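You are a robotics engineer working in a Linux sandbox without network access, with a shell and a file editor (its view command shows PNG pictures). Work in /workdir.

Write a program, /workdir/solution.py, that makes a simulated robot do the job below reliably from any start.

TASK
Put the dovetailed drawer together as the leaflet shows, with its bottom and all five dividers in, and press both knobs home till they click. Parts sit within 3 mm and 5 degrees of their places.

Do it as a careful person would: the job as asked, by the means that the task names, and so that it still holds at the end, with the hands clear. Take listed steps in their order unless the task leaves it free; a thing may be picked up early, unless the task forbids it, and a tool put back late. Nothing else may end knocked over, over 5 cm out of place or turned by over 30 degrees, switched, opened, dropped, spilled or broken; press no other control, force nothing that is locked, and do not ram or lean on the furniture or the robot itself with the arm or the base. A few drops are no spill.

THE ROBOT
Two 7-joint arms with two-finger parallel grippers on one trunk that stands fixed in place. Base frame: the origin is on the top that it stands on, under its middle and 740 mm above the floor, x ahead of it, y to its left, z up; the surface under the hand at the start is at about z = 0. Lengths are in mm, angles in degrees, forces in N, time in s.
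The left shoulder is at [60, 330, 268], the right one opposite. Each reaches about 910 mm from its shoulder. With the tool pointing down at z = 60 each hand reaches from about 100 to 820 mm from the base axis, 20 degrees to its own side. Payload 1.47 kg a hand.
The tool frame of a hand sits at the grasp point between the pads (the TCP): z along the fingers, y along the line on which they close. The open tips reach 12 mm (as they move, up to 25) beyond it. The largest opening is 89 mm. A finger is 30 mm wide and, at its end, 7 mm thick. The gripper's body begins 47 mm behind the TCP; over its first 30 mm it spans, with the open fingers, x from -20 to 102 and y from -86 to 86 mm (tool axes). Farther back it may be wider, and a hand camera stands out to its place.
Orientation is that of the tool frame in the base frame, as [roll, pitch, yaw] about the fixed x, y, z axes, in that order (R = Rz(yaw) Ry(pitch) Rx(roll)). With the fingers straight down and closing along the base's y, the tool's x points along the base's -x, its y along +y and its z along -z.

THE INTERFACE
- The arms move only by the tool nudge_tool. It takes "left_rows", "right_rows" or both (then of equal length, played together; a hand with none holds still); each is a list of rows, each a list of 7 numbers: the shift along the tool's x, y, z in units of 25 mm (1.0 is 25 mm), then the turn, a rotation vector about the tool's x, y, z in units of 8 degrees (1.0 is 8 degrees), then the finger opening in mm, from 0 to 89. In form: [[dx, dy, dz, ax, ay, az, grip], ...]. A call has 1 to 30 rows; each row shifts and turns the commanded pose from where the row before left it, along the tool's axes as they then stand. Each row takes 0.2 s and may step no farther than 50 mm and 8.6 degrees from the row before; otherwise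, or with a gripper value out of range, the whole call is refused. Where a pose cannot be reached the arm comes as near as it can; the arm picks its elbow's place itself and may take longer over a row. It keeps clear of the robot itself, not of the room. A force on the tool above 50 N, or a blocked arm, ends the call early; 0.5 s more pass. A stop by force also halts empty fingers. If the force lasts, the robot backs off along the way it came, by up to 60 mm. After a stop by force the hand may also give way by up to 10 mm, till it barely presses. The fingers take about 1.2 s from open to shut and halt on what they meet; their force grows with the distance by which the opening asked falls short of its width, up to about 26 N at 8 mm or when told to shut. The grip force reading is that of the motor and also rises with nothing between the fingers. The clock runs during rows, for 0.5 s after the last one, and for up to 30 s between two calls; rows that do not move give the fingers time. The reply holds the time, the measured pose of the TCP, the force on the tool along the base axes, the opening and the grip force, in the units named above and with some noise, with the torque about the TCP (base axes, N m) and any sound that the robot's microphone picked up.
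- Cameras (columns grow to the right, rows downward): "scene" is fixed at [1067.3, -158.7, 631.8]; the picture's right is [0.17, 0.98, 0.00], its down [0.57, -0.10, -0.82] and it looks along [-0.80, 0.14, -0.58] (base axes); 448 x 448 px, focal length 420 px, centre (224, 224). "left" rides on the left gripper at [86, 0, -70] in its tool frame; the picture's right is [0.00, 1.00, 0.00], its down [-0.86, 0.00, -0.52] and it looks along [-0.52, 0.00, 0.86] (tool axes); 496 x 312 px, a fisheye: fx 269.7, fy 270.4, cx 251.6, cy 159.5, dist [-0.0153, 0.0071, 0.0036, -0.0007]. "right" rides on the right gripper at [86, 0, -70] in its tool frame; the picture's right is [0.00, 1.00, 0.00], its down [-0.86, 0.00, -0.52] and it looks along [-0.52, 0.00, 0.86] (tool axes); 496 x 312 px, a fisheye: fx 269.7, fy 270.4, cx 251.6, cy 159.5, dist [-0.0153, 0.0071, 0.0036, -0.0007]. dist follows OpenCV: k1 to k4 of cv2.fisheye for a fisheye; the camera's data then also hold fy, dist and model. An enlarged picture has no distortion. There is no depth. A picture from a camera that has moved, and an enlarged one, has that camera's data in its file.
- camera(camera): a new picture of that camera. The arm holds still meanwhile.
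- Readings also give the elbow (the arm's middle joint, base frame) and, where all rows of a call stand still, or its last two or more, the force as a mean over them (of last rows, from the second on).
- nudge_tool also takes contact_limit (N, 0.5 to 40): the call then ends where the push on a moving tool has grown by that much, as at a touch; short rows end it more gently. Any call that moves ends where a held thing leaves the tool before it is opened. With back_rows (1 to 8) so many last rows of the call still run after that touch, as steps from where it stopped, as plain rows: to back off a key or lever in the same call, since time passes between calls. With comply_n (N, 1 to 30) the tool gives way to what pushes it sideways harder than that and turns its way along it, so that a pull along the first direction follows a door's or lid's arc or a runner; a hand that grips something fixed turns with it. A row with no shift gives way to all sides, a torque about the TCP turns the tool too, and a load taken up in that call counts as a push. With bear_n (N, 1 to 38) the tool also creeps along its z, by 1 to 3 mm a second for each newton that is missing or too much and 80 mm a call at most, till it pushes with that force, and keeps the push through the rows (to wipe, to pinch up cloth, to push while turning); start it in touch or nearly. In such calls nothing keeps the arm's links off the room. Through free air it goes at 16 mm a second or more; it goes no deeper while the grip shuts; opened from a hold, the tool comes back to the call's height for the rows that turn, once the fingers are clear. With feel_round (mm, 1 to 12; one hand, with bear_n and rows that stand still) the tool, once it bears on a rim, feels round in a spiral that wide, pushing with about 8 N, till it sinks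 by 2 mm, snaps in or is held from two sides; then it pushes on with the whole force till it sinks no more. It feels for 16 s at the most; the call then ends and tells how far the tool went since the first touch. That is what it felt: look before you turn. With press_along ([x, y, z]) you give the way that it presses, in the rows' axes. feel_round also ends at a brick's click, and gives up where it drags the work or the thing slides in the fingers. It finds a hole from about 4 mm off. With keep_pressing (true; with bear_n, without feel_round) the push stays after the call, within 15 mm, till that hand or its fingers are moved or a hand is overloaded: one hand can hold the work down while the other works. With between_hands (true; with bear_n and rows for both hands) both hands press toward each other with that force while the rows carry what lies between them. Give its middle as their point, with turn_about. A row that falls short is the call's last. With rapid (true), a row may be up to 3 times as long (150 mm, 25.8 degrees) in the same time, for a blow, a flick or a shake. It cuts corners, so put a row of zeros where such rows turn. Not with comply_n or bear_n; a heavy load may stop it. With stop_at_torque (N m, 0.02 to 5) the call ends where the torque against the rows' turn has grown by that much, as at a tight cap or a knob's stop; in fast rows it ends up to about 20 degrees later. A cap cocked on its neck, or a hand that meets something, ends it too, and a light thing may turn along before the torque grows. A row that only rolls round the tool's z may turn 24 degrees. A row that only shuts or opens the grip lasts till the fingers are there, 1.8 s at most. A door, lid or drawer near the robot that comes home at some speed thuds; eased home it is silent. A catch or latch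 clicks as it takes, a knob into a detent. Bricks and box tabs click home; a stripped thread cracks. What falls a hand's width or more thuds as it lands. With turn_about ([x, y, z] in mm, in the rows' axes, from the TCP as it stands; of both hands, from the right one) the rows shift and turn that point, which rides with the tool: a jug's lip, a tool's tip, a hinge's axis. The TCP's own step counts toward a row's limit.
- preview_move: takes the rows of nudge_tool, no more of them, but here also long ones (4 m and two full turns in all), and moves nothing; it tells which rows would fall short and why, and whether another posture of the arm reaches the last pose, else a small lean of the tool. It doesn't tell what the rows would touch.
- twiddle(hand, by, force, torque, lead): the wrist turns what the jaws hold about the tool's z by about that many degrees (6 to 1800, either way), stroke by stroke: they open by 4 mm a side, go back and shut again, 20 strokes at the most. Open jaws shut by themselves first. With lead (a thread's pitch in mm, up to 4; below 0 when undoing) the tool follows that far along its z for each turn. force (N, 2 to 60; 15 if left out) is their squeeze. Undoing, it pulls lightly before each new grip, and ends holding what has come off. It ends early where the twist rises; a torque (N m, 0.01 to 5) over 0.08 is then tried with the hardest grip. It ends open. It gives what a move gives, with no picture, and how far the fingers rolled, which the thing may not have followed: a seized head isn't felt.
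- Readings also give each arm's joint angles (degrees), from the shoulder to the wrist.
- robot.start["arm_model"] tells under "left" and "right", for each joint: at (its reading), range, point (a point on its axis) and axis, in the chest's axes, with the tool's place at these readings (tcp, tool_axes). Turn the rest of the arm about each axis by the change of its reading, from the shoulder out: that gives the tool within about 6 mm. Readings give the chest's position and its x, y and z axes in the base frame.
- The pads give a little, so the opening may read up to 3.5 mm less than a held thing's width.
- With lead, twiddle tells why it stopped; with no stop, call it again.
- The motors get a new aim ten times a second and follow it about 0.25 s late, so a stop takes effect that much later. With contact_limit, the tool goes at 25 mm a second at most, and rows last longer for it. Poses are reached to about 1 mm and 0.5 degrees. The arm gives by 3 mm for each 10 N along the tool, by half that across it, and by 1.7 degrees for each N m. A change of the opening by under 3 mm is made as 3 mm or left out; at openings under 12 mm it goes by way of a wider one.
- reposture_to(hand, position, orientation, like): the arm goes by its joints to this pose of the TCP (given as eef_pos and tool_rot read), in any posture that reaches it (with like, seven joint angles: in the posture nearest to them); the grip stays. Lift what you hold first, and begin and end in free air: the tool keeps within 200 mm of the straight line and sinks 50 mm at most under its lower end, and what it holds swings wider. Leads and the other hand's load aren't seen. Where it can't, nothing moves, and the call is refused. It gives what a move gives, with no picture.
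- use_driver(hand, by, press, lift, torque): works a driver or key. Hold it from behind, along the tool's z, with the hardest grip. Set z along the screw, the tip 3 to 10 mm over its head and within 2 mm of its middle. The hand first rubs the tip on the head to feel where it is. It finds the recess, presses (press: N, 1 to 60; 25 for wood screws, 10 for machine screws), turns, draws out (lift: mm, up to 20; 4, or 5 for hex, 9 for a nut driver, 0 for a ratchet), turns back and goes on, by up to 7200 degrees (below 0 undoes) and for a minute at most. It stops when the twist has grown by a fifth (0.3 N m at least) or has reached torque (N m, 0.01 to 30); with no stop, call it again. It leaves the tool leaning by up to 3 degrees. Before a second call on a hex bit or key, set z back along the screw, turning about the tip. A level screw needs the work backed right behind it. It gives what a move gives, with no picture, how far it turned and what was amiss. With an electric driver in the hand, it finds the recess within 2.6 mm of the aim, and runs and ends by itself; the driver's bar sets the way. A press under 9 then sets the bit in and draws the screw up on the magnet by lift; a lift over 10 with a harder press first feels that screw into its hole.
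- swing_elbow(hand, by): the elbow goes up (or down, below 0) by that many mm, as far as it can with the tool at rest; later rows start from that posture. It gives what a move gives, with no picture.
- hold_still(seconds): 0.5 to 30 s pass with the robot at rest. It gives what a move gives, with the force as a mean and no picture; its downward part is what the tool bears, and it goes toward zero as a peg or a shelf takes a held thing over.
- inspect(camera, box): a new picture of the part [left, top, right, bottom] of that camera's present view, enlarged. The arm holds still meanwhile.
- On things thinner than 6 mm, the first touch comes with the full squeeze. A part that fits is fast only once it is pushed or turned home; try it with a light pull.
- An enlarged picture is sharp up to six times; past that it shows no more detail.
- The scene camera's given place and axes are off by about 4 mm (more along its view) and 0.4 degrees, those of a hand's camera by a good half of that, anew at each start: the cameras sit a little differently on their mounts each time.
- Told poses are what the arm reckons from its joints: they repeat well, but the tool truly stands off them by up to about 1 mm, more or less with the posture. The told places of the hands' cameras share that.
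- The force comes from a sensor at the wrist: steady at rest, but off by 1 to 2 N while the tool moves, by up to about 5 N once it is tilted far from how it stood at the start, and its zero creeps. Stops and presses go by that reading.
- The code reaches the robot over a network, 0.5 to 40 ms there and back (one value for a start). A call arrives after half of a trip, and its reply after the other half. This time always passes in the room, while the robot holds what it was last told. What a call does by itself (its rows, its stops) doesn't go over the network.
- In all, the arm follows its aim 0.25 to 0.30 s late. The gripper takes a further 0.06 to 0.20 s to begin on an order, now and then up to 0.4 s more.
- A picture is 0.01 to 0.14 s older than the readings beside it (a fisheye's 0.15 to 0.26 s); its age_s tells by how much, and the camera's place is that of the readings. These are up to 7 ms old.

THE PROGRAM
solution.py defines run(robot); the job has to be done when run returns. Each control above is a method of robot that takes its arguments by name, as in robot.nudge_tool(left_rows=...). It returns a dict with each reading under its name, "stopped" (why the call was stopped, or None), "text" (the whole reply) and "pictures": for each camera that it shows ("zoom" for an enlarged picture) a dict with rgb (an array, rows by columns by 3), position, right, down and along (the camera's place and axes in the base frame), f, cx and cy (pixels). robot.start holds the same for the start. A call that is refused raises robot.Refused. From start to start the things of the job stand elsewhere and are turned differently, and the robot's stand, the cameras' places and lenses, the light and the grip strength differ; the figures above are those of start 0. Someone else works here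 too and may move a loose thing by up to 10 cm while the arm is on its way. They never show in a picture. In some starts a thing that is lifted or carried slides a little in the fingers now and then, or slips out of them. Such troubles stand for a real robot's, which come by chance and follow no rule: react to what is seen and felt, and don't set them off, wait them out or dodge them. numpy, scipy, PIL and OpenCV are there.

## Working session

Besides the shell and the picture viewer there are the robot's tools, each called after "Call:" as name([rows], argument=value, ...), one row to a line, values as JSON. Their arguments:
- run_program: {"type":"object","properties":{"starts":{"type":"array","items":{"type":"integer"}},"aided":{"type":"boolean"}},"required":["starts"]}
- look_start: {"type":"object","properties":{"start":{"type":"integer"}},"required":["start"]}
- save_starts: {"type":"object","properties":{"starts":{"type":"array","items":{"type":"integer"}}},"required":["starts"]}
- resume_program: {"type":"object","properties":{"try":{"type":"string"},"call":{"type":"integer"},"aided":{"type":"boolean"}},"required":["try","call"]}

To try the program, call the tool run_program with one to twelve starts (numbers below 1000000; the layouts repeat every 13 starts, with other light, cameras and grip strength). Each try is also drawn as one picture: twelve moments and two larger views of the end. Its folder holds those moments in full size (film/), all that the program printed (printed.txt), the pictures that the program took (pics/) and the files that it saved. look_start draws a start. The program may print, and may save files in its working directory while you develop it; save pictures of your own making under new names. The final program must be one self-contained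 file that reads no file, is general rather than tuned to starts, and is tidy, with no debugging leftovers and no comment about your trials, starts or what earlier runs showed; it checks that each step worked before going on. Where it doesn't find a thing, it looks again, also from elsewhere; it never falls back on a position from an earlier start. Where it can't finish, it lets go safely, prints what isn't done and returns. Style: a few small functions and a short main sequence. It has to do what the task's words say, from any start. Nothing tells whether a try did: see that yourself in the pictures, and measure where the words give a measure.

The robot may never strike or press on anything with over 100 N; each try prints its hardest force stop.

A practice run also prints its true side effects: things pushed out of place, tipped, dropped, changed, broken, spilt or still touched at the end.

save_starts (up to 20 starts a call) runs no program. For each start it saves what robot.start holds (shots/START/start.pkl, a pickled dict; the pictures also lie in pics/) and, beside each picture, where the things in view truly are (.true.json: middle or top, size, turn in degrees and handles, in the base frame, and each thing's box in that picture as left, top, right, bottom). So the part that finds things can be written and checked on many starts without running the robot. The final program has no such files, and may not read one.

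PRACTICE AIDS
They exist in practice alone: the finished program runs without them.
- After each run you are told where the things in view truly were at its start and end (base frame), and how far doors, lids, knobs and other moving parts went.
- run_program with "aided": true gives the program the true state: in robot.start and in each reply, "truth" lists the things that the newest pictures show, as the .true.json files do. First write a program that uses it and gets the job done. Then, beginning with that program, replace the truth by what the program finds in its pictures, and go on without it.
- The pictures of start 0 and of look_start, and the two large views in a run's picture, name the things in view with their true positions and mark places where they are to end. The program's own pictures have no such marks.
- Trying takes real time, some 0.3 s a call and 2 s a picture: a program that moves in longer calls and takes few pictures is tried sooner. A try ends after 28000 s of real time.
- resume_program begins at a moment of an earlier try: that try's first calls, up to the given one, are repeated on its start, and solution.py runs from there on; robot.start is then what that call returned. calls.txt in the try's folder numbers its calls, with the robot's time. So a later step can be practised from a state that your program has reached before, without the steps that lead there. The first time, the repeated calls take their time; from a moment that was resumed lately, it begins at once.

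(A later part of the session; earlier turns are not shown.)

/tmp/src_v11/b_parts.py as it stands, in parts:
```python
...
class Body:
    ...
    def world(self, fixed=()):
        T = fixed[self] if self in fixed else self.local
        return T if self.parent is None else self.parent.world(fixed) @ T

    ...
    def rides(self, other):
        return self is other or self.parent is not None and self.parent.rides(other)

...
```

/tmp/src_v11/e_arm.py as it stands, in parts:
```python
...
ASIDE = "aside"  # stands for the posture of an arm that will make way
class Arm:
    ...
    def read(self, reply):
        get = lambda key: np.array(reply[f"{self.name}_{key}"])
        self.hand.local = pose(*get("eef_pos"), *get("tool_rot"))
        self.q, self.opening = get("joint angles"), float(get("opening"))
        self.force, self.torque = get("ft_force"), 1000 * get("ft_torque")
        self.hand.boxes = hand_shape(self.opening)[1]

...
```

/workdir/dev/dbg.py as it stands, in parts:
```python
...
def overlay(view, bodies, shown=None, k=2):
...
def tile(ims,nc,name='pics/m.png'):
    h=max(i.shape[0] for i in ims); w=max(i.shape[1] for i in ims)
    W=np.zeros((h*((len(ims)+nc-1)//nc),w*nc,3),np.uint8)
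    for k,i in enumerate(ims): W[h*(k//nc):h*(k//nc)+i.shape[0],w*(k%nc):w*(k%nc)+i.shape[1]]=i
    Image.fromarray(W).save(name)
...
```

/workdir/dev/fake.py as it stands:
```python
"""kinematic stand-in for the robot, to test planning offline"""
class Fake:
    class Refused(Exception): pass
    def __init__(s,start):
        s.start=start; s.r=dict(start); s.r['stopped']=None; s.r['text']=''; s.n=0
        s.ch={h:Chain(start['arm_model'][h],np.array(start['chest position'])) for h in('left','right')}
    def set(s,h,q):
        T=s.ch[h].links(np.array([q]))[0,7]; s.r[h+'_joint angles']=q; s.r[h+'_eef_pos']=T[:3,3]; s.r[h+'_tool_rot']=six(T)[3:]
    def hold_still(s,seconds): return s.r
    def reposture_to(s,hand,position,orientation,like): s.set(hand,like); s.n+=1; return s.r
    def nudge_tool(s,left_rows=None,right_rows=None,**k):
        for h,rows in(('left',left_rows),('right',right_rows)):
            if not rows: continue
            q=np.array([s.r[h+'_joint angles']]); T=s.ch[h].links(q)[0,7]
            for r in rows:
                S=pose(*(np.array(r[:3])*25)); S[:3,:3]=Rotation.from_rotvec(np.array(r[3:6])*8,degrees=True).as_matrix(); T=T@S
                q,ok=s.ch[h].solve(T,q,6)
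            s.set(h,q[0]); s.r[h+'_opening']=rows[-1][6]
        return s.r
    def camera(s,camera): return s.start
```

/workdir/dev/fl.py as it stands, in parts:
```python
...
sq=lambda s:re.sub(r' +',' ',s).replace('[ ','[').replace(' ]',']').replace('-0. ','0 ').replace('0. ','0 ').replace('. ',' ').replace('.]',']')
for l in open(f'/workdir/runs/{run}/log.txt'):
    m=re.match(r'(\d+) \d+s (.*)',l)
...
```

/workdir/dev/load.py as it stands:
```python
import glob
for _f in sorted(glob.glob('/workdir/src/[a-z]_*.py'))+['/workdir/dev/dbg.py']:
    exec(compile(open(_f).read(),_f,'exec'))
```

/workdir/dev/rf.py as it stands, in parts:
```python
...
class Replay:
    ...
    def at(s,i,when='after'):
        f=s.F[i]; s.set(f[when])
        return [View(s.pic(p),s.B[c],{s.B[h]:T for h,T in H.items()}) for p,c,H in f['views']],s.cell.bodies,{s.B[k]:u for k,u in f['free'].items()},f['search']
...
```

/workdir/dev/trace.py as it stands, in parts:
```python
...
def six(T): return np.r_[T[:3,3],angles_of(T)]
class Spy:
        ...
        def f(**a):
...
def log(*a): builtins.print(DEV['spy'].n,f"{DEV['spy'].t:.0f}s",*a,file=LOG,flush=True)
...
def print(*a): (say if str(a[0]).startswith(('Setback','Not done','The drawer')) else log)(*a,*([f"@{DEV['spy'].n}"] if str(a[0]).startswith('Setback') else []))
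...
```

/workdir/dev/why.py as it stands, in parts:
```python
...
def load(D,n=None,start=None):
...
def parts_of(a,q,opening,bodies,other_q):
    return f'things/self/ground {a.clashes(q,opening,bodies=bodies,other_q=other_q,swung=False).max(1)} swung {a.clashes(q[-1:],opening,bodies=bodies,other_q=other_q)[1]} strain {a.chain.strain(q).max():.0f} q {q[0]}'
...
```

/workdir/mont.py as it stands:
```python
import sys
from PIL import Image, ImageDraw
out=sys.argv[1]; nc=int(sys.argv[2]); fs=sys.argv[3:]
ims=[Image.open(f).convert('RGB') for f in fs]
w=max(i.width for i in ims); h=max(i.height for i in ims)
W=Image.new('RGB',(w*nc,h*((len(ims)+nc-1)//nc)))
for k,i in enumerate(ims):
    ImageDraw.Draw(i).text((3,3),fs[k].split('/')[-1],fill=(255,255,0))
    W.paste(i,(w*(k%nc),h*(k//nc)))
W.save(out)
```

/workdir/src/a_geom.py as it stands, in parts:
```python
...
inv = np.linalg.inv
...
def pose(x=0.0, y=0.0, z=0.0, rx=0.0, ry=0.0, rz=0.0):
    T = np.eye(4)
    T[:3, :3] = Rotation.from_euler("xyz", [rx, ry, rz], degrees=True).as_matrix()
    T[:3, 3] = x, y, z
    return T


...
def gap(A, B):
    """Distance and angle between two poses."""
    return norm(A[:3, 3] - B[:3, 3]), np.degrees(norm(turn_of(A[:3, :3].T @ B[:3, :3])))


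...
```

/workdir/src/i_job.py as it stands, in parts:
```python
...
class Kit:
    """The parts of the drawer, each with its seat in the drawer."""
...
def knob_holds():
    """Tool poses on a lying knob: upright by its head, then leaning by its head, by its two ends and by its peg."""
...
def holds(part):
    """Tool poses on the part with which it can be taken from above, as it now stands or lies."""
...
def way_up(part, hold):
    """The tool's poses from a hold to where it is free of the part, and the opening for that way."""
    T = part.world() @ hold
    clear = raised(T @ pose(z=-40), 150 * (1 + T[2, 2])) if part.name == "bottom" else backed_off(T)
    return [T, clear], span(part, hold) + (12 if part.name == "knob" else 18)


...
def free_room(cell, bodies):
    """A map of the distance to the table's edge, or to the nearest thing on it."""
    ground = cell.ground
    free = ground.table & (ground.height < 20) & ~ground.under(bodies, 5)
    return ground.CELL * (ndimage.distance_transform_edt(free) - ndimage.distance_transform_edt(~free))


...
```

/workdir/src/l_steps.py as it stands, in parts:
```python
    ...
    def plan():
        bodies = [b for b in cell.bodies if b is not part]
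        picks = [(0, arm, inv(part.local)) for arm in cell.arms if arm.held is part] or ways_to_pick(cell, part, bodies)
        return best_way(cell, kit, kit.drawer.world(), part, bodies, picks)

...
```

```bash
cd /workdir; cat > /tmp/f1.py <<'EOF'
exec(open('/workdir/dev/rf.py').read().split("if __name__")[0])
ims=[]
for run,fits in (('042_start136',(144,146)),):
    R=Replay(run)
    last=[i for i,f in enumerate(R.F) if 1500<f['n']<1521]
    for i in (146,last[1],last[-1]):
        V,B,free,_=R.at(i); sh=[b for b in B if len(b.points) and any(b.rides(f) for f in free)]
        ims+=[overlay(v,B,sh,1) for v in V]
tile([ims[k] for k in (0,2,4,1,3,5)],3)
EOF
python3 /tmp/f1.py
```

```text
(no output)
```

View /workdir/pics/m.png

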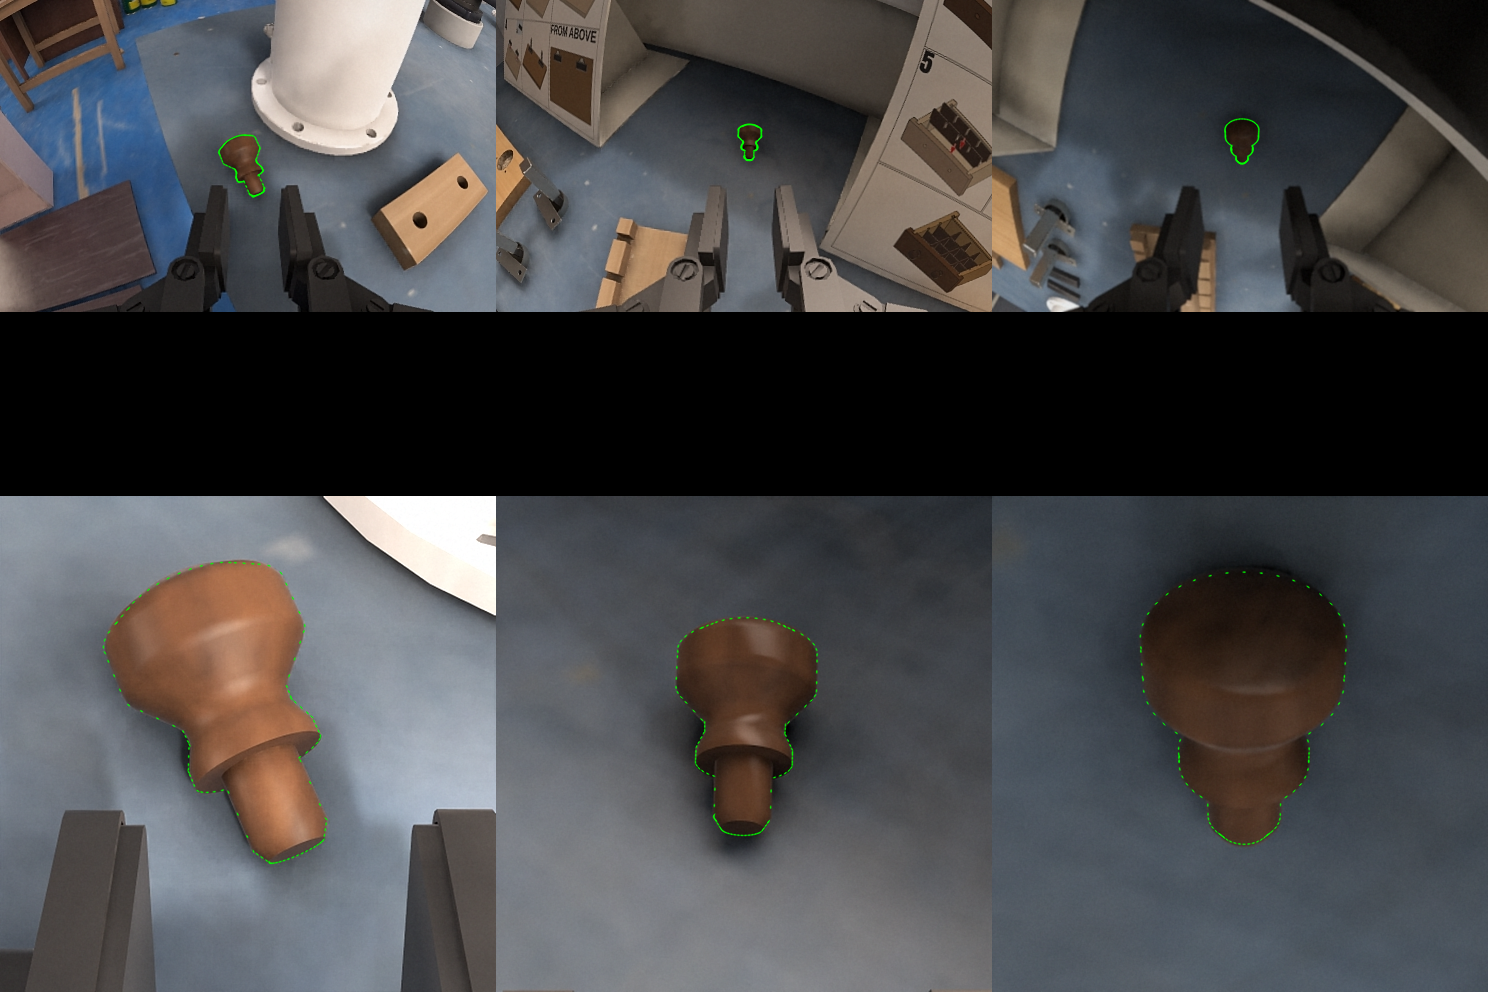

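```bash
cd /workdir; cat dev/why.py | head -40; ls runs/042_start135/*.pkl runs/042_start136/*.pkl | tr '\n' ' ' | sed 's/runs.042_start//g'; cat dev/fake.py | head -40
```

```text
"""why.py start: loads the last state of a smoke run; helpers to break down plan costs"""
import os,sys,glob,pickle; os.environ['OPENBLAS_NUM_THREADS']='1'
exec(open('/workdir/dev/load.py').read()); exec(open('/workdir/dev/fake.py').read())
np.set_printoptions(precision=0,suppress=True,linewidth=200)
def load(D,n=None,start=None):
    c=Cell(Fake(pickle.load(open((start or D)+'/start.pkl','rb')))); k=Kit(); c.parts=k.parts
    num=lambda f:int(f.split('_')[-1][:-4])
    f=f'{D}/state_{n}.pkl' if n else max(glob.glob(D+'/state_*.pkl'),key=os.path.getmtime); S=pickle.load(open(f,'rb'))
    B=k.parts+[k.drawer]+[x for a in c.arms for x in(a.hand,a.camera,a.witness)]
    for b,(T,p,pv,bx) in zip(B,S['bodies']): b.local,b.parent,b.pivot=T,None if p is None else B[p],pv
    for a,s in zip(c.arms,S['arms']): a.aim,a.grip,a.mount,a.home,a.camera.table_tones=s; a.q=a.chain.solve(a.aim,a.home[None])[0][0]
    g=max([g for g in glob.glob(D+'/ground_*.pkl') if num(g)<=num(f)] or [D+'/ground.pkl'],key=os.path.getmtime)
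    c.ground.__dict__.update({k:v.astype(float) if v.dtype==np.float32 else v for k,v in pickle.load(open(g,'rb')).items()})
    for a,q in zip(c.arms,S.get('q',())): a.q=q
    c.choose_homes()
    return c,k
def parts_of(a,q,opening,bodies,other_q):
    return f'things/self/ground {a.clashes(q,opening,bodies=bodies,other_q=other_q,swung=False).max(1)} swung {a.clashes(q[-1:],opening,bodies=bodies,other_q=other_q)[1]} strain {a.chain.strain(q).max():.0f} q {q[0]}'
def picks(c,p):
    others=[b for b in c.bodies if b is not p]
    for a in c.arms:
        for i,h in enumerate(holds(p)):
            w,o=way_up(p,h); cost,path=a.plan(w,o,bodies=others,other_q=ASIDE)
            if cost<1e4: print(p.name,p.world()[:3,3],a.name,i,f'{cost:.0f}',parts_of(a,path,o,others,ASIDE))
135/fits.pkl 135/ground_1274.pkl 135/ground_1388.pkl 135/ground_149.pkl 135/ground_1504.pkl 135/ground_1617.pkl 135/ground_1732.pkl 135/ground_1849.pkl 135/start.pkl 135/state_1087.pkl 135/state_1152.pkl 135/state_1274.pkl 135/state_1388.pkl 135/state_149.pkl 135/state_1504.pkl 135/state_1617.pkl 135/state_1732.pkl 135/state_178.pkl 135/state_1849.pkl 135/state_250.pkl 135/state_323.pkl 135/state_465.pkl 135/state_536.pkl 135/state_641.pkl 135/state_744.pkl 135/state_859.pkl 135/state_971.pkl 135/views.pkl 136/fits.pkl 136/ground_1291.pkl 136/ground_135.pkl 136/ground_1473.pkl 136/ground_1616.pkl 136/ground_1722.pkl 136/ground_1828.pkl 136/ground_1935.pkl 136/start.pkl 136/state_1102.pkl 136/state_1291.pkl 136/state_135.pkl 136/state_1357.pkl 136/state_1473.pkl 136/state_1616.pkl 136/state_1722.pkl 136/state_1828.pkl 136/state_1935.pkl 136/state_198.pkl 136/state_275.pkl 136/state_351.pkl 136/state_487.pkl 136/state_552.pkl 136/state_656.pkl 136/state_763.pkl 136/state_881.pkl 136/state_989.pkl 136/views.pkl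 """kinematic stand-in for the robot, to test planning offline"""
class Fake:
    class Refused(Exception): pass
    def __init__(s,start):
        s.start=start; s.r=dict(start); s.r['stopped']=None; s.r['text']=''; s.n=0
        s.ch={h:Chain(start['arm_model'][h],np.array(start['chest position'])) for h in('left','right')}
    def set(s,h,q):
        T=s.ch[h].links(np.array([q]))[0,7]; s.r[h+'_joint angles']=q; s.r[h+'_eef_pos']=T[:3,3]; s.r[h+'_tool_rot']=six(T)[3:]
    def hold_still(s,seconds): return s.r
    def reposture_to(s,hand,position,orientation,like): s.set(hand,like); s.n+=1; return s.r
    def nudge_tool(s,left_rows=None,right_rows=None,**k):
        for h,rows in(('left',left_rows),('right',right_rows)):
            if not rows: continue
            q=np.array([s.r[h+'_joint angles']]); T=s.ch[h].links(q)[0,7]
            for r in rows:
                S=pose(*(np.array(r[:3])*25)); S[:3,:3]=Rotation.from_rotvec(np.array(r[3:6])*8,degrees=True).as_matrix(); T=T@S
                q,ok=s.ch[h].solve(T,q,6)
            s.set(h,q[0]); s.r[h+'_opening']=rows[-1][6]
        return s.r
    def camera(s,camera): return s.start
```

```bash
cd /workdir; cat > /tmp/w1.py <<'EOF'
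exec(open('/workdir/dev/why.py').read())
c,k=load('/workdir/runs/042_start'+sys.argv[1],int(sys.argv[2]))
p=[n for n in k.knobs if n.parent is None][0]
others=[b for b in c.bodies if b is not p]; out=[]
for a in c.arms:
    for i,h in enumerate(holds(p)):
        w,o=way_up(p,h); cost,path=a.plan(w,o,bodies=others,other_q=ASIDE)
        if cost<1e4: out.append((cost,f'{a.name} {i} {six(w[0])} {cost:.0f} '+parts_of(a,path,o,others,ASIDE)))
print(six(p.world()))
for _,s in sorted(out)[:14]: print(s)
g=c.ground
def img(a,lo,hi): return cv2.applyColorMap(np.clip((a-lo)/(hi-lo)*255,0,255).astype(np.uint8),cv2.COLORMAP_JET)[::-1,::-1,::-1]
ims=[cv2.resize(img(a,lo,hi),None,fx=4,fy=4,interpolation=cv2.INTER_NEAREST).copy() for a,lo,hi in((g.height,0,280),(g.walls,-100,300),(free_room(c,[q for q in c.parts if q is not p]),-50,100))]
for im in ims:
    for q in [p.world()[:3,3]]+[a.chain.point[0] for a in c.arms]+[(565,195,0)]: cv2.circle(im,(int((790-q[1])*.4),int((890-q[0])*.4)),4,(255,255,255),1)
tile(ims,3,f'pics/g{sys.argv[1]}.png')
EOF
(python3 /tmp/w1.py 135 1152 > /tmp/a.txt & python3 /tmp/w1.py 136 1473 > /tmp/b.txt; wait); sed 's/  */ /g; s/things.self.ground//' /tmp/a.txt /tmp/b.txt; python3 mont.py pics/m.png 1 pics/g135.png pics/g136.png
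```

```text
[ 158. -301. 13. -0. 15. 100.]
left 34 [ 157. -290. 30. -180. 25. 32.] 6  [0. 6. 0.] swung [0.] strain 0 q [64. 42. 13. 96. 25. 39. 86.]
left 32 [ 157. -290. 30. -180. 25. 10.] 6  [0. 6. 0.] swung [0.] strain 0 q [65. 48. 12. 83. 20. 54. 71.]
left 46 [ 163. -287. 30. -180. 42. 32.] 7  [1. 0. 6.] swung [0.] strain 0 q [56. 44. 17. 96. 46. 43. 64.]
left 44 [ 164. -289. 30. -180. 42. 10.] 9  [1. 1. 7.] swung [0.] strain 0 q [58. 54. 14. 77. 33. 65. 59.]
left 36 [ 157. -291. 30. -180. 25. -12.] 15  [ 0. 13. 2.] swung [0.] strain 0 q [70. 55. 5. 68. 19. 71. 53.]
left 18 [ 159. -296. 30. -180. -42. -102.] 16  [ 0. 15. 0.] swung [0.] strain 2 q [ 18. 71. 62. 107. -108. 20. 39.]
left 25 [ 159. -296. 30. -180. 42. 78.] 18  [ 1. 15. 1.] swung [0.] strain 2 q [ 75. 38. 8. 106. 105. 10. 56.]
left 41 [ 163. -287. 30. 180. -42. -148.] 21  [ 0. 15. 6.] swung [0.] strain 0 q [ 55. 45. 18. 97. 45. 43. -116.]
left 39 [ 164. -289. 30. 180. -42. -170.] 22  [ 0. 15. 7.] swung [0.] strain 0 q [ 58. 54. 14. 77. 33. 65. -121.]
right 46 [ 163. -287. 30. -180. 42. 32.] 25  [ 1. 17. 6.] swung [0.] strain 2 q [-90. 7. 116. 164. -10. 61. 5.]
right 44 [ 164. -289. 30. -180. 42. 10.] 33  [ 1. 23. 7.] swung [0.] strain 2 q [ 134. 7. -117. 164. 11. 62. -4.]
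left 13 [ 158. -301. 31. -180. 25. 78.] 33  [ 0. 32. 0.] swung [0.] strain 0 q [ 91. 38. -10. 106. 48. 18. 118.]
left 6 [ 158. -301. 31. -180. -25. -102.] 33  [ 0. 32. 0.] swung [0.] strain 1 q [ 35. 52. 47. 104. -58. 23. 12.]
left 52 [ 155. -262. 26. -180. -66. -92.] 50  [ 8. 0. 40.] swung [0.] strain 3 q [ 85. 34. -8. 125. 160. 46. -167.]
[ 89. -394. 13. -0. 15. -59.]
right 51 [ 112. -426. 26. -180. -66. 133.] 138  [ 8. 128. 2.] swung [0.] strain 3 q [-163. -49. 122. 145. 28. 85. 144.]
right 50 [ 109. -428. 26. -180. -66. 121.] 142  [ 8. 111. 139.] swung [0.] strain 4 q [-153. -89. 109. 140. 48. 114. 118.]
right 53 [ 114. -423. 26. 180. -66. 145.] 143  [ 8. 132. 0.] swung [0.] strain 2 q [-161. -40. 127. 147. 19. 79. 150.]
right 21 [ 91. -398. 30. 180. 42. -59.] 211  [ 1. 201. 59.] swung [0.] strain 2 q [ 59. 22. -110. 171. 21. 64. -20.]
right 42 [ 101. -402. 30. 180. -42. -171.] 217  [ 0. 204. 6.] swung [0.] strain 7 q [ 115. 28. -114. 177. 14. 58. 147.]
right 14 [ 91. -398. 30. -180. -42. 121.] 222  [ 0. 211. 18.] swung [135.] strain 2 q [-131. -62. 93. 166. 52. 89. 132.]
right 23 [ 93. -397. 30. 180. 42. -37.] 227  [ 1. 223. 1.] swung [0.] strain 3 q [ 75. 24. -110. 172. 19. 62. -24.]
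right 49 [ 101. -402. 30. 180. 42. 9.] 253  [ 1. 241. 6.] swung [0.] strain 4 q [-148. 24. 122. 175. -40. 68. 7.]
right 46 [ 90. -409. 30. -180. 42. -127.] 254  [ 1. 226. 209.] swung [0.] strain 4 q [-170. -36. 79. 171. 48. 77. -18.]
left 38 [ 100. -399. 30. 180. -42. -149.] 263  [ 0. 222. 41.] swung [128.] strain 0 q [ 66. 62. 20. 68. 33. 45. -97.]
right 41 [ 90. -409. 30. 180. -42. 53.] 266  [ 0. 240. 227.] swung [0.] strain 3 q [ 12. 33. -104. 172. 46. 75. 164.]
right 44 [ 88. -407. 30. -180. 42. -149.] 270  [ 1. 252. 11.] swung [0.] strain 6 q [ 13. 27. -122. 177. 44. 71. -7.]
right 16 [ 93. -397. 30. -180. -42. 143.] 273  [ 0. 269. 2.] swung [134.] strain 2 q [-114. -62. 94. 168. 50. 84. 127.]
right 39 [ 88. -407. 30. 180. -42. 31.] 277  [ 0. 261. 16.] swung [32.] strain 4 q [ 1. 40. -105. 176. 54. 81. 164.]
```

View /workdir/pics/m.png

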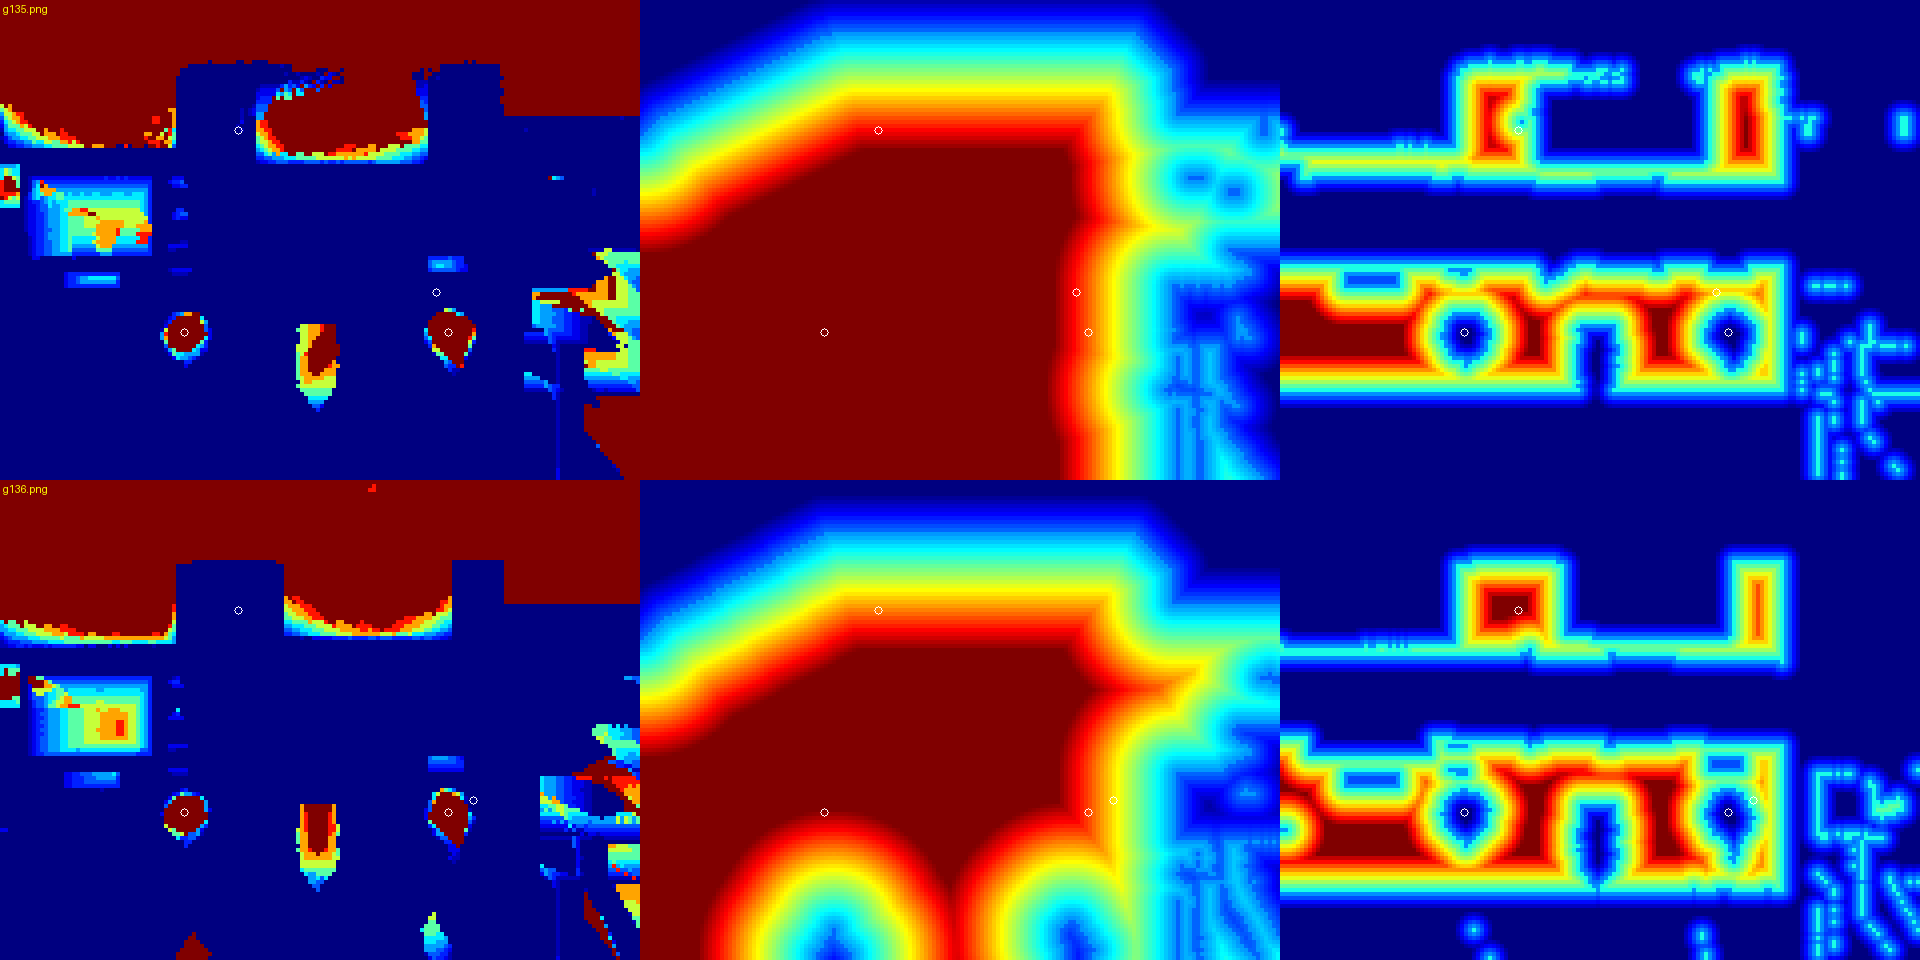

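```bash
cd /workdir; cat > /tmp/kh.py <<'EOF'
import os,sys,re,collections
exec(open('/workdir/dev/rf.py').read().split("if __name__")[0])
H=knob_holds(); C=collections.defaultdict(list)
leans=list(product((25,-25,42,-42),(0,22,-22),(0,180)))
names=['up','up']+[f'head lean{abs(l)}{"+" if (l>0)==(f==0) else "-"} skew{abs(s)}' for l,s,f in leans]+[f'ends lean{abs(l)} skew{abs(s)}' for l,s,f in leans]+[f'peg skew{abs(s)}' for s in (0,12,-12,24,-24)]
k=Kit(); 
for d in sorted(glob.glob('/workdir/runs/0[34]*_start*')):
    if int(os.path.basename(d)[:3])<37 or not os.path.exists(d+'/fits.pkl'): continue
    F=pickle.load(open(d+'/fits.pkl','rb')); L=open(d+'/log.txt').read().split('\n'); on=False
    for i,l in enumerate(L):
        if re.search(r'>> pick \w+ knob',l): on=True; f=None; guard=False
        if not on: continue
        m=re.match(r'(\d+) \d+s FIT#(\d+)',l)
        if m: f=int(m[2])
        m=re.match(r'(\d+) \d+s +nudge (.) n\d+ lim(\S+) pos \[(.*?)\] rot \[(.*?)\].* o (\S+)',l)
        if m:
            T=pose(*map(float,m[4].split()),*map(float,m[5].split())); o=float(m[6])
            if m[3]=='5': guard=True; G=T
        if 'Setback' in l or '<< pick' in l:
            on=False
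            if f is None or not guard: continue
            W=F[f]['after'][list(F[f]['free'])[0]][0]; h=inv(W)@G; j=int(np.argmin([gap(h,x)[1] for x in H]))
            C[names[j]].append('ok' if '<<' in l else os.path.basename(d).replace('_start','/')+':'+l.split('Setback: the ')[-1].replace('fingers ','')[:9]+f'{o:.0f}')
for n in sorted(C): print(n,C[n].count('ok'),[x for x in C[n] if x!='ok'])
EOF
python3 /tmp/kh.py; python3 dev/fl.py 042_start140 150 166 m | grep -v repos | cut -c1-150;  python3 dev/fl.py 042_start137 320 330 | cut -c1-150; grep -n "LOCATE rack" runs/042_start137/log.txt | cut -c1-170; grep -B12 "no clear way" runs/042_start141/log.txt | sed 's/  */ /g; s/ M \[.*\] o / o /' | cut -c1-260
```

```text
ends lean25 skew0 1 []
ends lean25 skew22 2 ['042/140:have miss30']
ends lean42 skew0 1 []
ends lean42 skew22 1 []
head lean25+ skew0 18 []
head lean25+ skew22 1 ['037/73:meet some37', '037/73:meet some37', '037/73:meet some37']
head lean25- skew0 17 []
head lean25- skew22 4 []
head lean42+ skew0 1 ['037/71:meet some37']
head lean42+ skew22 0 ['037/71:meet some37', '037/71:meet some37', '037/71:meet some37', '042/135:meet some37', '042/135:meet some37', '042/135:meet some37', '042/135:meet some37', '042/135:meet some37', '042/135:meet some37', '042/135:meet some37']
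head lean42- skew0 1 []
head lean42- skew22 2 []
peg skew0 2 []
peg skew12 2 []
peg skew24 1 ['042/136:have miss0', '042/136:have miss0']
up 68 ['042/136:meet some37', '042/136:meet some37', '042/136:meet some37', '042/136:meet some37', '042/136:meet some37']
151 F1/2v kno .89
152 nudge r n4 pos [452.1 -173.9 64.4] rot [179.8 -24.9 -91.1] F [-0.5 -0.2 0.2] o 50.0 
155 F3/2v kno .95
156 nudge r n1 pos [452.2 -176.6 58.6] rot [179.9 -24.8 -91] F [-0.2 -0.4 0.1] o 50.0 
157 nudge r n11 lim5 pos [451.9 -189.5 31.8] rot [179.9 -24.9 -91] F [-0.3 -0.2 0.4] o 50.0 
158 nudge r n1 pos [451.9 -189.5 31.8] rot [179.9 -24.8 -91] F [-0.1 -0.2 0.3] o 50.0 
159 nudge r n1 pos [452 -189.5 31.8] rot [179.9 -24.8 -91] F [-0.1 -0.1 0.2] o 50.0 
160 nudge r n1 pos [453.4 -189.1 30.8] rot [179.9 -24.9 -91] F [-0.1 -0.5 0.4] o 50.0 
161 nudge r n1 pos [453.4 -189 31] rot [179.9 -24.8 -91] F [-0.1 -0.4 0.3] o 50.0 
162 nudge r n1 pos [451.7 -189.3 30.8] rot [179.9 -24.8 -91] F [-0.3 -0.3 0.2] o 50.0 
163 nudge r n1 pos [452.7 -188.4 31.7] rot [179.9 -24.8 -91] F [-0.3 -0.4 0.1] o 50.0 
164 nudge r n1 pos [454.3 -187.2 35] rot [180 -24.7 -91] F [-0.1 1 6.5] o 30.0 
164 Setback: the fingers have missed the knob @164
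164 >> stand_clear
165 nudge r n1 pos [454.1 -187.4 35] rot [179.9 -24.8 -91] F [-0.3 -0.1 0.1] o 41.6 
166 nudge r n7 pos [453.1 -146.3 122.1] rot [179.9 -24.8 -91] F [0 -0.2 0.1] o 41.6 
326 F33/6v fro .96 ls .87 rs .93
326 PROUD right side [0.2 0.2] 0.3
327 >> slide_in_bottom bottom
327 Setback: the bottom is not to be seen @327
327 >> stand_clear
358:415 736s LOCATE rack [252.6 228.1  13. ] [0.0, -0.0, -94.94368565978985] ['r 0.84 355', 'r 0.84 354', 'r 0.41 -5']
1653 2372s repos r n0 limNone pos [ 111.7 -419.3 1129. ] rot [ 0.2 -50.3 120. ] F [ 4.4 -2.1 -2.6] o 16.8 q [-58 -19 0 34 -2 36 0] 
1653 2372s ROUTE left 0 None [ 78. -44. -1. 162. -43. 45. -101.] [ 157. 60. -69. 92. -164. -52. 74.] 5.1s [[0, 23, 331, 1019, 1062, 3191, 4518, 14, 0], [0, 41, 140, 154, 150, 169, 175, 15, 0], [0, 24, 0, 0, 0, 0, 0, 0, 0]]
1653 2372s ROUTE left 1 None [ 78. -44. -1. 162. -43. 45. -101.] [ 157. 60. -69. 92. -164. -52. 74.] 4.8s [[0, 23, 331, 1019, 1062, 3191, 4518, 14, 0], [0, 41, 140, 154, 150, 169, 175, 15, 0], [0, 24, 0, 0, 0, 0, 0, 0, 0]]
1653 2372s ROUTE left 2 None [ 78. -44. -1. 162. -43. 45. -101.] [ 157. 60. -69. 92. -164. -52. 74.] 4.8s [[0, 23, 331, 1019, 1062, 3191, 4518, 14, 0], [0, 41, 140, 154, 150, 169, 175, 15, 0], [0, 24, 0, 0, 0, 0, 0, 0, 0]]
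1653 2372s ROUTE left 0 None [ 78. -44. -1. 162. -43. 45. -101.] [ 157. 60. -69. 92. -164. -52. 74.] 5.1s [[0, 23, 331, 1019, 1062, 3191, 4518, 14, 0], [0, 41, 140, 154, 150, 169, 175, 15, 0], [0, 24, 0, 0, 0, 0, 0, 0, 0]]
1653 2372s ROUTE left 1 None [ 78. -44. -1. 162. -43. 45. -101.] [ 157. 60. -69. 92. -164. -52. 74.] 5.0s [[0, 23, 331, 1019, 1062, 3191, 4518, 14, 0], [0, 41, 140, 154, 150, 169, 175, 15, 0], [0, 24, 0, 0, 0, 0, 0, 0, 0]]
1653 2372s ROUTE left 2 None [ 78. -44. -1. 162. -43. 45. -101.] [ 157. 60. -69. 92. -164. -52. 74.] 5.0s [[0, 23, 331, 1019, 1062, 3191, 4518, 14, 0], [0, 41, 140, 154, 150, 169, 175, 15, 0], [0, 24, 0, 0, 0, 0, 0, 0, 0]]
1653 2372s ROUTE left 0 None [ 78. -44. -1. 162. -43. 45. -101.] [ 157. 60. -69. 92. -164. -52. 74.] 4.2s [[0, 23, 331, 1019, 1062, 3191, 4518, 14, 0], [0, 41, 140, 154, 150, 169, 175, 15, 0], [0, 24, 0, 0, 0, 0, 0, 0, 0]]
1653 2372s ROUTE left 1 None [ 78. -44. -1. 162. -43. 45. -101.] [ 157. 60. -69. 92. -164. -52. 74.] 3.2s [[0, 23, 331, 1019, 1062, 3191, 4518, 14, 0], [0, 41, 140, 154, 150, 169, 175, 15, 0], [0, 24, 0, 0, 0, 0, 0, 0, 0]]
1653 2372s ROUTE left 2 None [ 78. -44. -1. 162. -43. 45. -101.] [ 157. 60. -69. 92. -164. -52. 74.] 3.3s [[0, 23, 331, 1019, 1062, 3191, 4518, 14, 0], [0, 41, 140, 154, 150, 169, 175, 15, 0], [0, 24, 0, 0, 0, 0, 0, 0, 0]]
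1653 2372s GOFAIL aside 112.28794563847768 [ 0.8 29.6 0. ] [ 157.2 59.8 -69.3 91.8 -164.2 -51.5 74.4] [ 99.1 -187.8 30.1 -180. 42. 156.5]
1653 2372s GOFAIL None 112.2952990816714 [ 0.8 30.1 0. ] [ 157.2 59.8 -69.3 91.8 -164.2 -51.5 74.4] [ 99.1 -187.8 30.1 -180. 42. 156.5]
1653 2372s Setback: the left arm finds no clear way. @1653
```

```bash
cd /workdir; grep -n ">> slide_in_bottom\|Setback" runs/042_start141/log.txt | cut -c1-80; python3 dev/fl.py 042_start141 530 1060 | cut -c1-120 | head -70; cat dev/co.py
```

```text
117:144 330s Setback: the front has slipped out of the left hand. @144
452:501 928s >> slide_in_bottom bottom
707:651 1121s Setback: the bottom does not go in. @651
713:654 1126s >> slide_in_bottom bottom
924:780 1282s Setback: the bottom does not go in. @780
930:783 1287s >> slide_in_bottom bottom
1173:923 1464s Setback: the bottom does not go in. @923
1179:926 1469s >> slide_in_bottom bottom
2547:1653 2372s Setback: the left arm finds no clear way. @1653
541 F53/5v fro 1 ls .85 rs .82 bot .82
548 F55/5v fro 1 ls .85 rs .79 bot .91
557 F59/6v fro .96 ls .88 rs .87 bot .85
566 F60/6v fro .98 ls .91 rs .89 bot .87
651 Setback: the bottom does not go in @651
651 >> stand_clear
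654 >> slide_in_bottom bottom
660 F62/1v fro 1 ls .89 rs .97
672 F64/5v fro .86 ls .87 rs .83 bot .91
679 F66/5v fro .88 ls .87 rs .82 bot .90
688 F68/6v fro .97 ls .84 rs .78 bot .85
699 F69/6v fro .99 ls .90 rs .79 bot .86
780 Setback: the bottom does not go in @780
780 >> stand_clear
783 >> slide_in_bottom bottom
789 F71/1v fro 1 ls .87 rs .96
805 F73/5v fro .98 ls .87 rs .88 bot .87
812 F75/5v fro .99 ls .88 rs .88 bot .91
821 F79/6v fro .94 ls .88 rs .71 bot .83
832 F82/6v fro .99 ls .93 rs .90 bot .90
841 F83/6v fro 1 ls .91 rs .91 bot .85
923 Setback: the bottom does not go in @923
923 >> stand_clear
926 >> slide_in_bottom bottom
932 F85/1v fro 1 ls .88 rs .98
944 F87/5v fro .93 ls .66 rs .89 bot .75
951 F89/5v fro 1 ls .84 rs .85 bot .92
960 F93/6v fro .99 ls .90 rs .79 bot .91
971 F94/6v fro .98 ls .91 rs .73 bot .90
1030 F96/5v fro .98 ls .33 rs .79 bot .92
1030 LEFT bottom [3.9 3.6] 1.5
1038 F98/1v fro 1 ls .90 rs .93 bot .99
1038 >> drop_in back
1038 >> pick right back
1046 F100/3v bac .67
1051 F102/3v bac .71
"""co.py run...: each lead-in in one line; with -v from to: the steps"""
import sys,re,numpy as np
np.set_printoptions(precision=1,suppress=True,linewidth=200)
if sys.argv[1]=='-v':
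    for l in open(f'/workdir/runs/{sys.argv[2]}/log.txt'):
        m=re.match(r'(\d+) \d+s CORNER \[(.*?)\] \[(.*?)\]',l)
        if m and int(sys.argv[3])<=int(m[1])<=int(sys.argv[4]): print(m[1],*m[2].split(),'|',*m[3].split())
    sys.exit()
for run in sys.argv[1:]:
    out=[]; cur=None
    for l in open(f'/workdir/runs/{run}/log.txt'):
        m=re.match(r'(\d+) \d+s (.*)',l)
        if not m: continue
        n,t=int(m[1]),m[2]
        if t.startswith(('>> drop_in','>> slide_in')): name=t.split(' ',2)[2][:4]; out.append('|')
        if t.startswith('CORNER'):
            s=np.array(re.findall(r'\[(.*?)\]',t)[0].split(),float)
            if cur is None or n>cur[2]+1: cur=[name,n,n,s]; out.append(cur)
            cur[2],cur[3]=n,s
        if t.startswith('LEFT') and cur: out.append('L'+t.split('[')[1].split()[0]); 
    print(run,' '.join(o if isinstance(o,str) else f'{o[0]}@{o[1]}+{o[2]-o[1]+1}({o[3][0]:.1f},{o[3][1]:.1f},{o[3][4]:.1f})' for o in out))
```

```bash
cd /workdir; for r in runs/040_* runs/041_* runs/042_*; do python3 dev/co.py $(basename $r) | tr '|' '\n' | grep bott | tr '\n' ' ' | sed "s/^/$(basename $r) /; s/bott//g"; echo; done; python3 dev/co.py -v 042_start141 567 651 | awk 'NR%1==0' | cut -c1-80 | paste - - | head -44
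```

```text
040_start107  @802+49(-0.4,1.0,1.8) L1.4  
040_start108  @438+44(-0.5,1.4,1.5) L2.5  
040_start109  @625+44(-0.4,1.2,1.0) L-2.6  
040_start110  @427+44(-0.4,1.5,1.3) L3.5  
040_start111  @902+56(3.8,-3.0,-3.0)   @1019+44(-0.7,0.3,0.9) L-0.4  
040_start112  @379+76(-1.0,0.4,2.9) L7.1   @531+44(-0.6,0.9,1.3) L-0.1  
040_start113  @364+44(-0.6,1.3,0.4) L0.9  
040_start114  @382+44(-0.6,0.9,1.4) L1.8  
040_start115  @362+44(-0.8,1.2,0.8) L3.  
040_start116  @374+44(-0.6,0.2,1.1) L0.1  
040_start117  @405+44(-0.4,1.3,1.2) L3.1  
040_start118  @577+44(-1.0,1.0,1.3) L120.6 L1.7  

041_start120  @383+102(-3.3,-1.8,-5.4)   @541+67(-0.8,3.5,3.5) L2.8  

041_start122  @401+44(-0.6,1.1,0.9) L0.  
041_start123  @569+44(-0.4,0.2,1.0) L0.5  
041_start124  @389+44(-0.5,0.9,1.3) L1.3  
041_start125  @384+44(-0.3,1.1,1.0) L3.2  
041_start126  @428+44(-0.2,0.6,0.6) L1.5  
041_start127  @402+53(-0.3,-0.6,-0.3) L1.2  
041_start128  @532+49(-0.6,2.6,2.4) L2.7  
041_start130  @405+44(-0.5,1.4,0.4) L2.2  

042_start132  @412+44(-0.1,1.6,1.4) L3.8  
042_start133  @411+44(-0.8,1.7,1.4) L2.9  
042_start134  @430+44(-0.6,1.3,1.1) L1.7  
042_start135  @398+49(-0.4,1.2,2.0) L2.7  
042_start136  @425+44(-0.4,1.0,1.3) L2.8  
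042_start137  @510+44(-1.2,1.6,0.3) L1.  
042_start138  @355+44(-0.6,1.2,1.2) L2.4  
042_start139  @365+44(-0.5,1.5,1.2) L1.3  
042_start140  @591+44(-0.6,1.3,1.2) L4.3  
042_start141  @572+75(-3.2,0.6,-3.0)   @703+73(-3.4,0.6,-3.0)   @845+74(-3.0,0.6,-3.0)   @976+44(-0.7,1.5,1.6) L3.9  
042_start142  @364+49(-0.5,2.5,1.9) L4.2  
042_start143  @389+53(-0.4,-0.3,-0.2) L2.7  
572 3.1 0.6 0. 3.1 0.6 0. | -0.1 0. -0.1 -0.1 0. 0.	573 3.1 0.6 -1. 3.1 0.6 0. | -0.1 0.1 -0.3 -0.1 0.2 0.2
574 3.1 0.6 -2. 3.1 0.6 0. | -0.1 0. -0.2 -0.1 0. 0.1	575 3.1 0.6 -3. 3.1 0.6 0. | -0. -0. 0.1 -0. 0.1 0.
576 3.1 0.6 -4. 3.1 0.6 0. | -0. 0.1 0.1 -0. 0.1 -0.	577 3.1 0.6 -5. 3.1 0.6 0. | 0.2 0.1 0.7 0.2 0.2 -0.4
578 3.1 0.6 -6. 3.1 0.6 0. | 0.1 0. 0.4 0.1 0.1 -0.6	579 3.1 0.6 -7. 3.1 0.6 0. | 0.1 -0. 0.3 0.1 0.2 -0.5
580 3.1 0.6 -8. 3.1 0.6 0. | -0.2 0.1 -0.5 -0.2 0.2 0.6	581 3.1 0.6 -9. 3.1 0.6 0. | -0.1 0.3 -0. -0.1 0. 0.1
582 3.1 0.6 -10. 3.1 0.6 0. | -0.1 0.2 -0.2 -0.1 0. 0.1	583 3.1 0.6 -11. 3.1 0.6 0. | 0. 0.4 0.3 0. 0.1 -0.4
584 3.1 0.6 -12. 3.1 0.6 0. | 0. 0.3 0.2 0. 0.1 -0.1	585 3.1 0.6 -13. 3.1 0.6 0. | 0. 0.6 0.2 0. 0.4 -0.1
586 3.1 0.6 -14. 3.1 0.6 0. | -0.1 0.4 0.3 -0.1 0.3 0.2	587 3.1 0.6 -15. 3.1 0.6 0. | 0.1 0.4 0.5 0.1 0.3 -0.3
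588 3.1 0.6 -16. 3.1 0.6 0. | 0.2 0.4 0.9 0.2 0.1 -0.7	589 2.2 0.6 -16. 2.2 0.6 0. | 0.3 0.4 1. 0.3 0.2 -0.9
590 1.3 0.6 -16. 1.3 0.6 0. | 0.1 0.4 0.6 0.1 0.2 -0.5	591 0.4 0.6 -16. 0.4 0.6 0. | 0. 0.4 0.3 0. 0.2 -0.1
592 -0.4 0.6 -16. -0.4 0.6 0. | 0.1 0.4 0.4 0.1 0.2 -0.3	593 -1.3 0.6 -16. -1.3 0.6 0. | 0.2 0.7 0.6 0.2 0.3 -0.5
594 -2.2 0.6 -16. -2.2 0.6 0. | 0.3 0.5 0.9 0.3 0.2 -0.7	595 -2.2 0.6 -16. -2.2 0.6 0. | 0.2 0.4 0.7 0.2 0.1 -0.6
596 -2.2 0.6 -16. -2.2 0.6 -1. | 0.2 0.6 0.7 0.2 0.2 -0.6	597 -2.2 0.6 -16. -2.2 0.6 -2. | 0.1 0.5 0.3 0.1 0.2 -0.6
598 -2.2 0.6 -16. -2.2 0.6 -3. | -0.1 0.6 -0.1 -0.1 0.3 0.3	599 -2.2 0.6 -16. -2.2 0.6 -4. | -0.1 0.6 -0.3 -0.1 0.3 0.4
600 -2.2 0.6 -16. -2.2 0.6 -5. | -0.1 0.4 -0.3 -0.1 0.3 0.6	601 -2.2 0.6 -16. -2.2 0.6 -6. | 0. 0.5 0.5 0. 0.5 0.5
602 -2.2 0.6 -16. -2.2 0.6 -3.5 | 0.1 0.5 0.1 0.1 0.3 -0.3	603 -2.2 0.6 -16. -2.2 1.9 -3.5 | 0.1 0.6 0.4 0.1 0. -0.2
604 -2.2 0.6 -16. -2.2 1.9 -4.5 | 0.1 0.7 0.6 0.1 -0.1 0.6	605 -2.2 0.6 -16. -2.2 1.9 -2. | 0.2 0.6 0.4 0.2 0.3 -0.7
606 -2.2 0.6 -16. -2.2 -0.7 -2. | 0.1 0.6 0.6 0.1 0.3 -0.6	607 -2.2 0.6 -16. -2.2 -0.7 -3. | 0.1 0.6 0.3 0.1 0.3 -0.4
608 -2.2 0.6 -16. -2.2 -0.7 -4. | 0.1 0.7 0.1 0.1 0.1 0.4	609 -2.2 0.6 -16. -2.2 -0.7 -5. | -0.1 0.8 0.2 -0.1 -0.1 2.7
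610 -2.2 0.6 -16. -2.2 -0.7 -2.5 | 0.1 0.9 -0.1 0.1 0.5 -0.3	611 -3.2 0.6 -16. -3.2 1.2 -2.5 | 0.1 0.7 0.1 0.1 0.2 -0.3
612 -3.2 0.6 -16. -3.2 1.2 -3.5 | 0.1 0.7 0.6 0.1 0.3 -0.3	613 -3.2 0.6 -16. -3.2 1.2 -4.5 | -0. 0.7 -0.1 -0. 0.1 0.6
614 -3.2 0.6 -16. -3.2 1.2 -5.5 | 0.1 0.6 0.5 0.1 -0.2 2.3	615 -3.2 0.6 -16. -3.2 1.2 -3. | 0.2 0.8 0.2 0.2 0.4 -0.6
616 -3.2 0.6 -16. -3.2 0. -3. | 0.1 0.8 0.1 0.1 0.4 -0.4	617 -3.2 0.6 -16. -3.2 0. -4. | 0.1 0.9 0.5 0.1 0.3 0.
618 -3.2 0.6 -16. -3.2 0. -5. | 0.1 1. 0.4 0.1 0.5 1.3	619 -3.2 0.6 -16. -3.2 0. -2.5 | 0.2 0.4 0.4 0.2 0.1 -0.9
620 -3.2 0.6 -16. -3.2 3. -2.5 | -0. 0.5 0.1 -0. 0.2 -0.	621 -3.2 0.6 -16. -3.2 3. -3.5 | 0. 0.6 0.3 0. 0.3 0.1
622 -3.2 0.6 -16. -3.2 3. -4.5 | 0. 0.6 0.2 0. 0.2 1.3	623 -3.2 0.6 -16. -3.2 3. -2. | 0.1 0.6 0.3 0.1 0.1 -0.5
624 -3.2 0.6 -16. -3.2 -1.8 -2. | 0.1 0.5 0.6 0.1 0.1 -0.4	625 -3.2 0.6 -16. -3.2 -1.8 -3. | 0.1 0.7 0.4 0.1 0.3 -0.3
626 -3.2 0.6 -16. -3.2 -1.8 -4. | 0.1 0.8 0.2 0.1 0.3 0.2	627 -3.2 0.6 -16. -3.2 -1.8 -5. | -0. 0.8 -0.1 -0. 0.2 1.9
628 -3.2 0.6 -16. -3.2 -1.8 -2.5 | 0.2 0.4 0.2 0.2 0. -0.6	629 -4.2 0.6 -16. -4.2 2.1 -2.5 | 0.2 0.7 0.2 0.2 0.2 -0.6
630 -4.2 0.6 -16. -4.2 2.1 -3.5 | 0. 0.5 -0. 0. 0.1 -0.2	631 -4.2 0.6 -16. -4.2 2.1 -4.5 | 0. 0.5 -0.1 0. -0. 0.8
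632 -4.2 0.6 -16. -4.2 2.1 -5.5 | -0.1 0.8 -0.2 -0.1 0.2 2.4	633 -4.2 0.6 -16. -4.2 2.1 -3. | 0.1 0.8 -0.1 0.1 0.2 -0.4
634 -4.2 0.6 -16. -4.2 0.6 -3. | 0.1 0.8 0.4 0.1 0.2 -0.3	635 -4.2 0.6 -16. -4.2 0.6 -4. | 0. 0.6 0. 0. 0. 0.6
636 -4.2 0.6 -16. -4.2 0.6 -5. | -0.1 0.8 0.2 -0.1 0.1 1.4	637 -4.2 0.6 -16. -4.2 0.6 -2.5 | 0.1 0.7 0.4 0.1 0.1 -0.3
638 -3.2 0.6 -16. -3.2 4.2 -2.5 | 0.1 0.6 0. 0.1 0. -0.2	639 -3.2 0.6 -16. -3.2 4.2 -3.5 | -0.1 0.8 -0. -0.1 0.3 0.2
640 -3.2 0.6 -16. -3.2 4.2 -4.5 | -0.1 0.8 0.1 -0.1 0.3 0.5	641 -3.2 0.6 -16. -3.2 4.2 -5.5 | -0. 0.7 0.1 -0. 0.3 1.6
642 -3.2 0.6 -16. -3.2 4.2 -3. | 0. 0.6 -0. 0. 0.2 0.1	643 -3.2 0.6 -16. -3.2 -3. -3. | 0. 0.7 0.3 0. 0.3 -0.1
644 -3.2 0.6 -16. -3.2 -3. -4. | 0.1 0.6 0.3 0.1 0.3 -0.2	645 -3.2 0.6 -16. -3.2 -3. -5. | -0. 1. -0.3 -0. -0. 1.9
646 -3.2 0.6 -16. -3.2 -3. -2.5 | -0. 0.9 -0.3 -0. 0.3 0.1	
```

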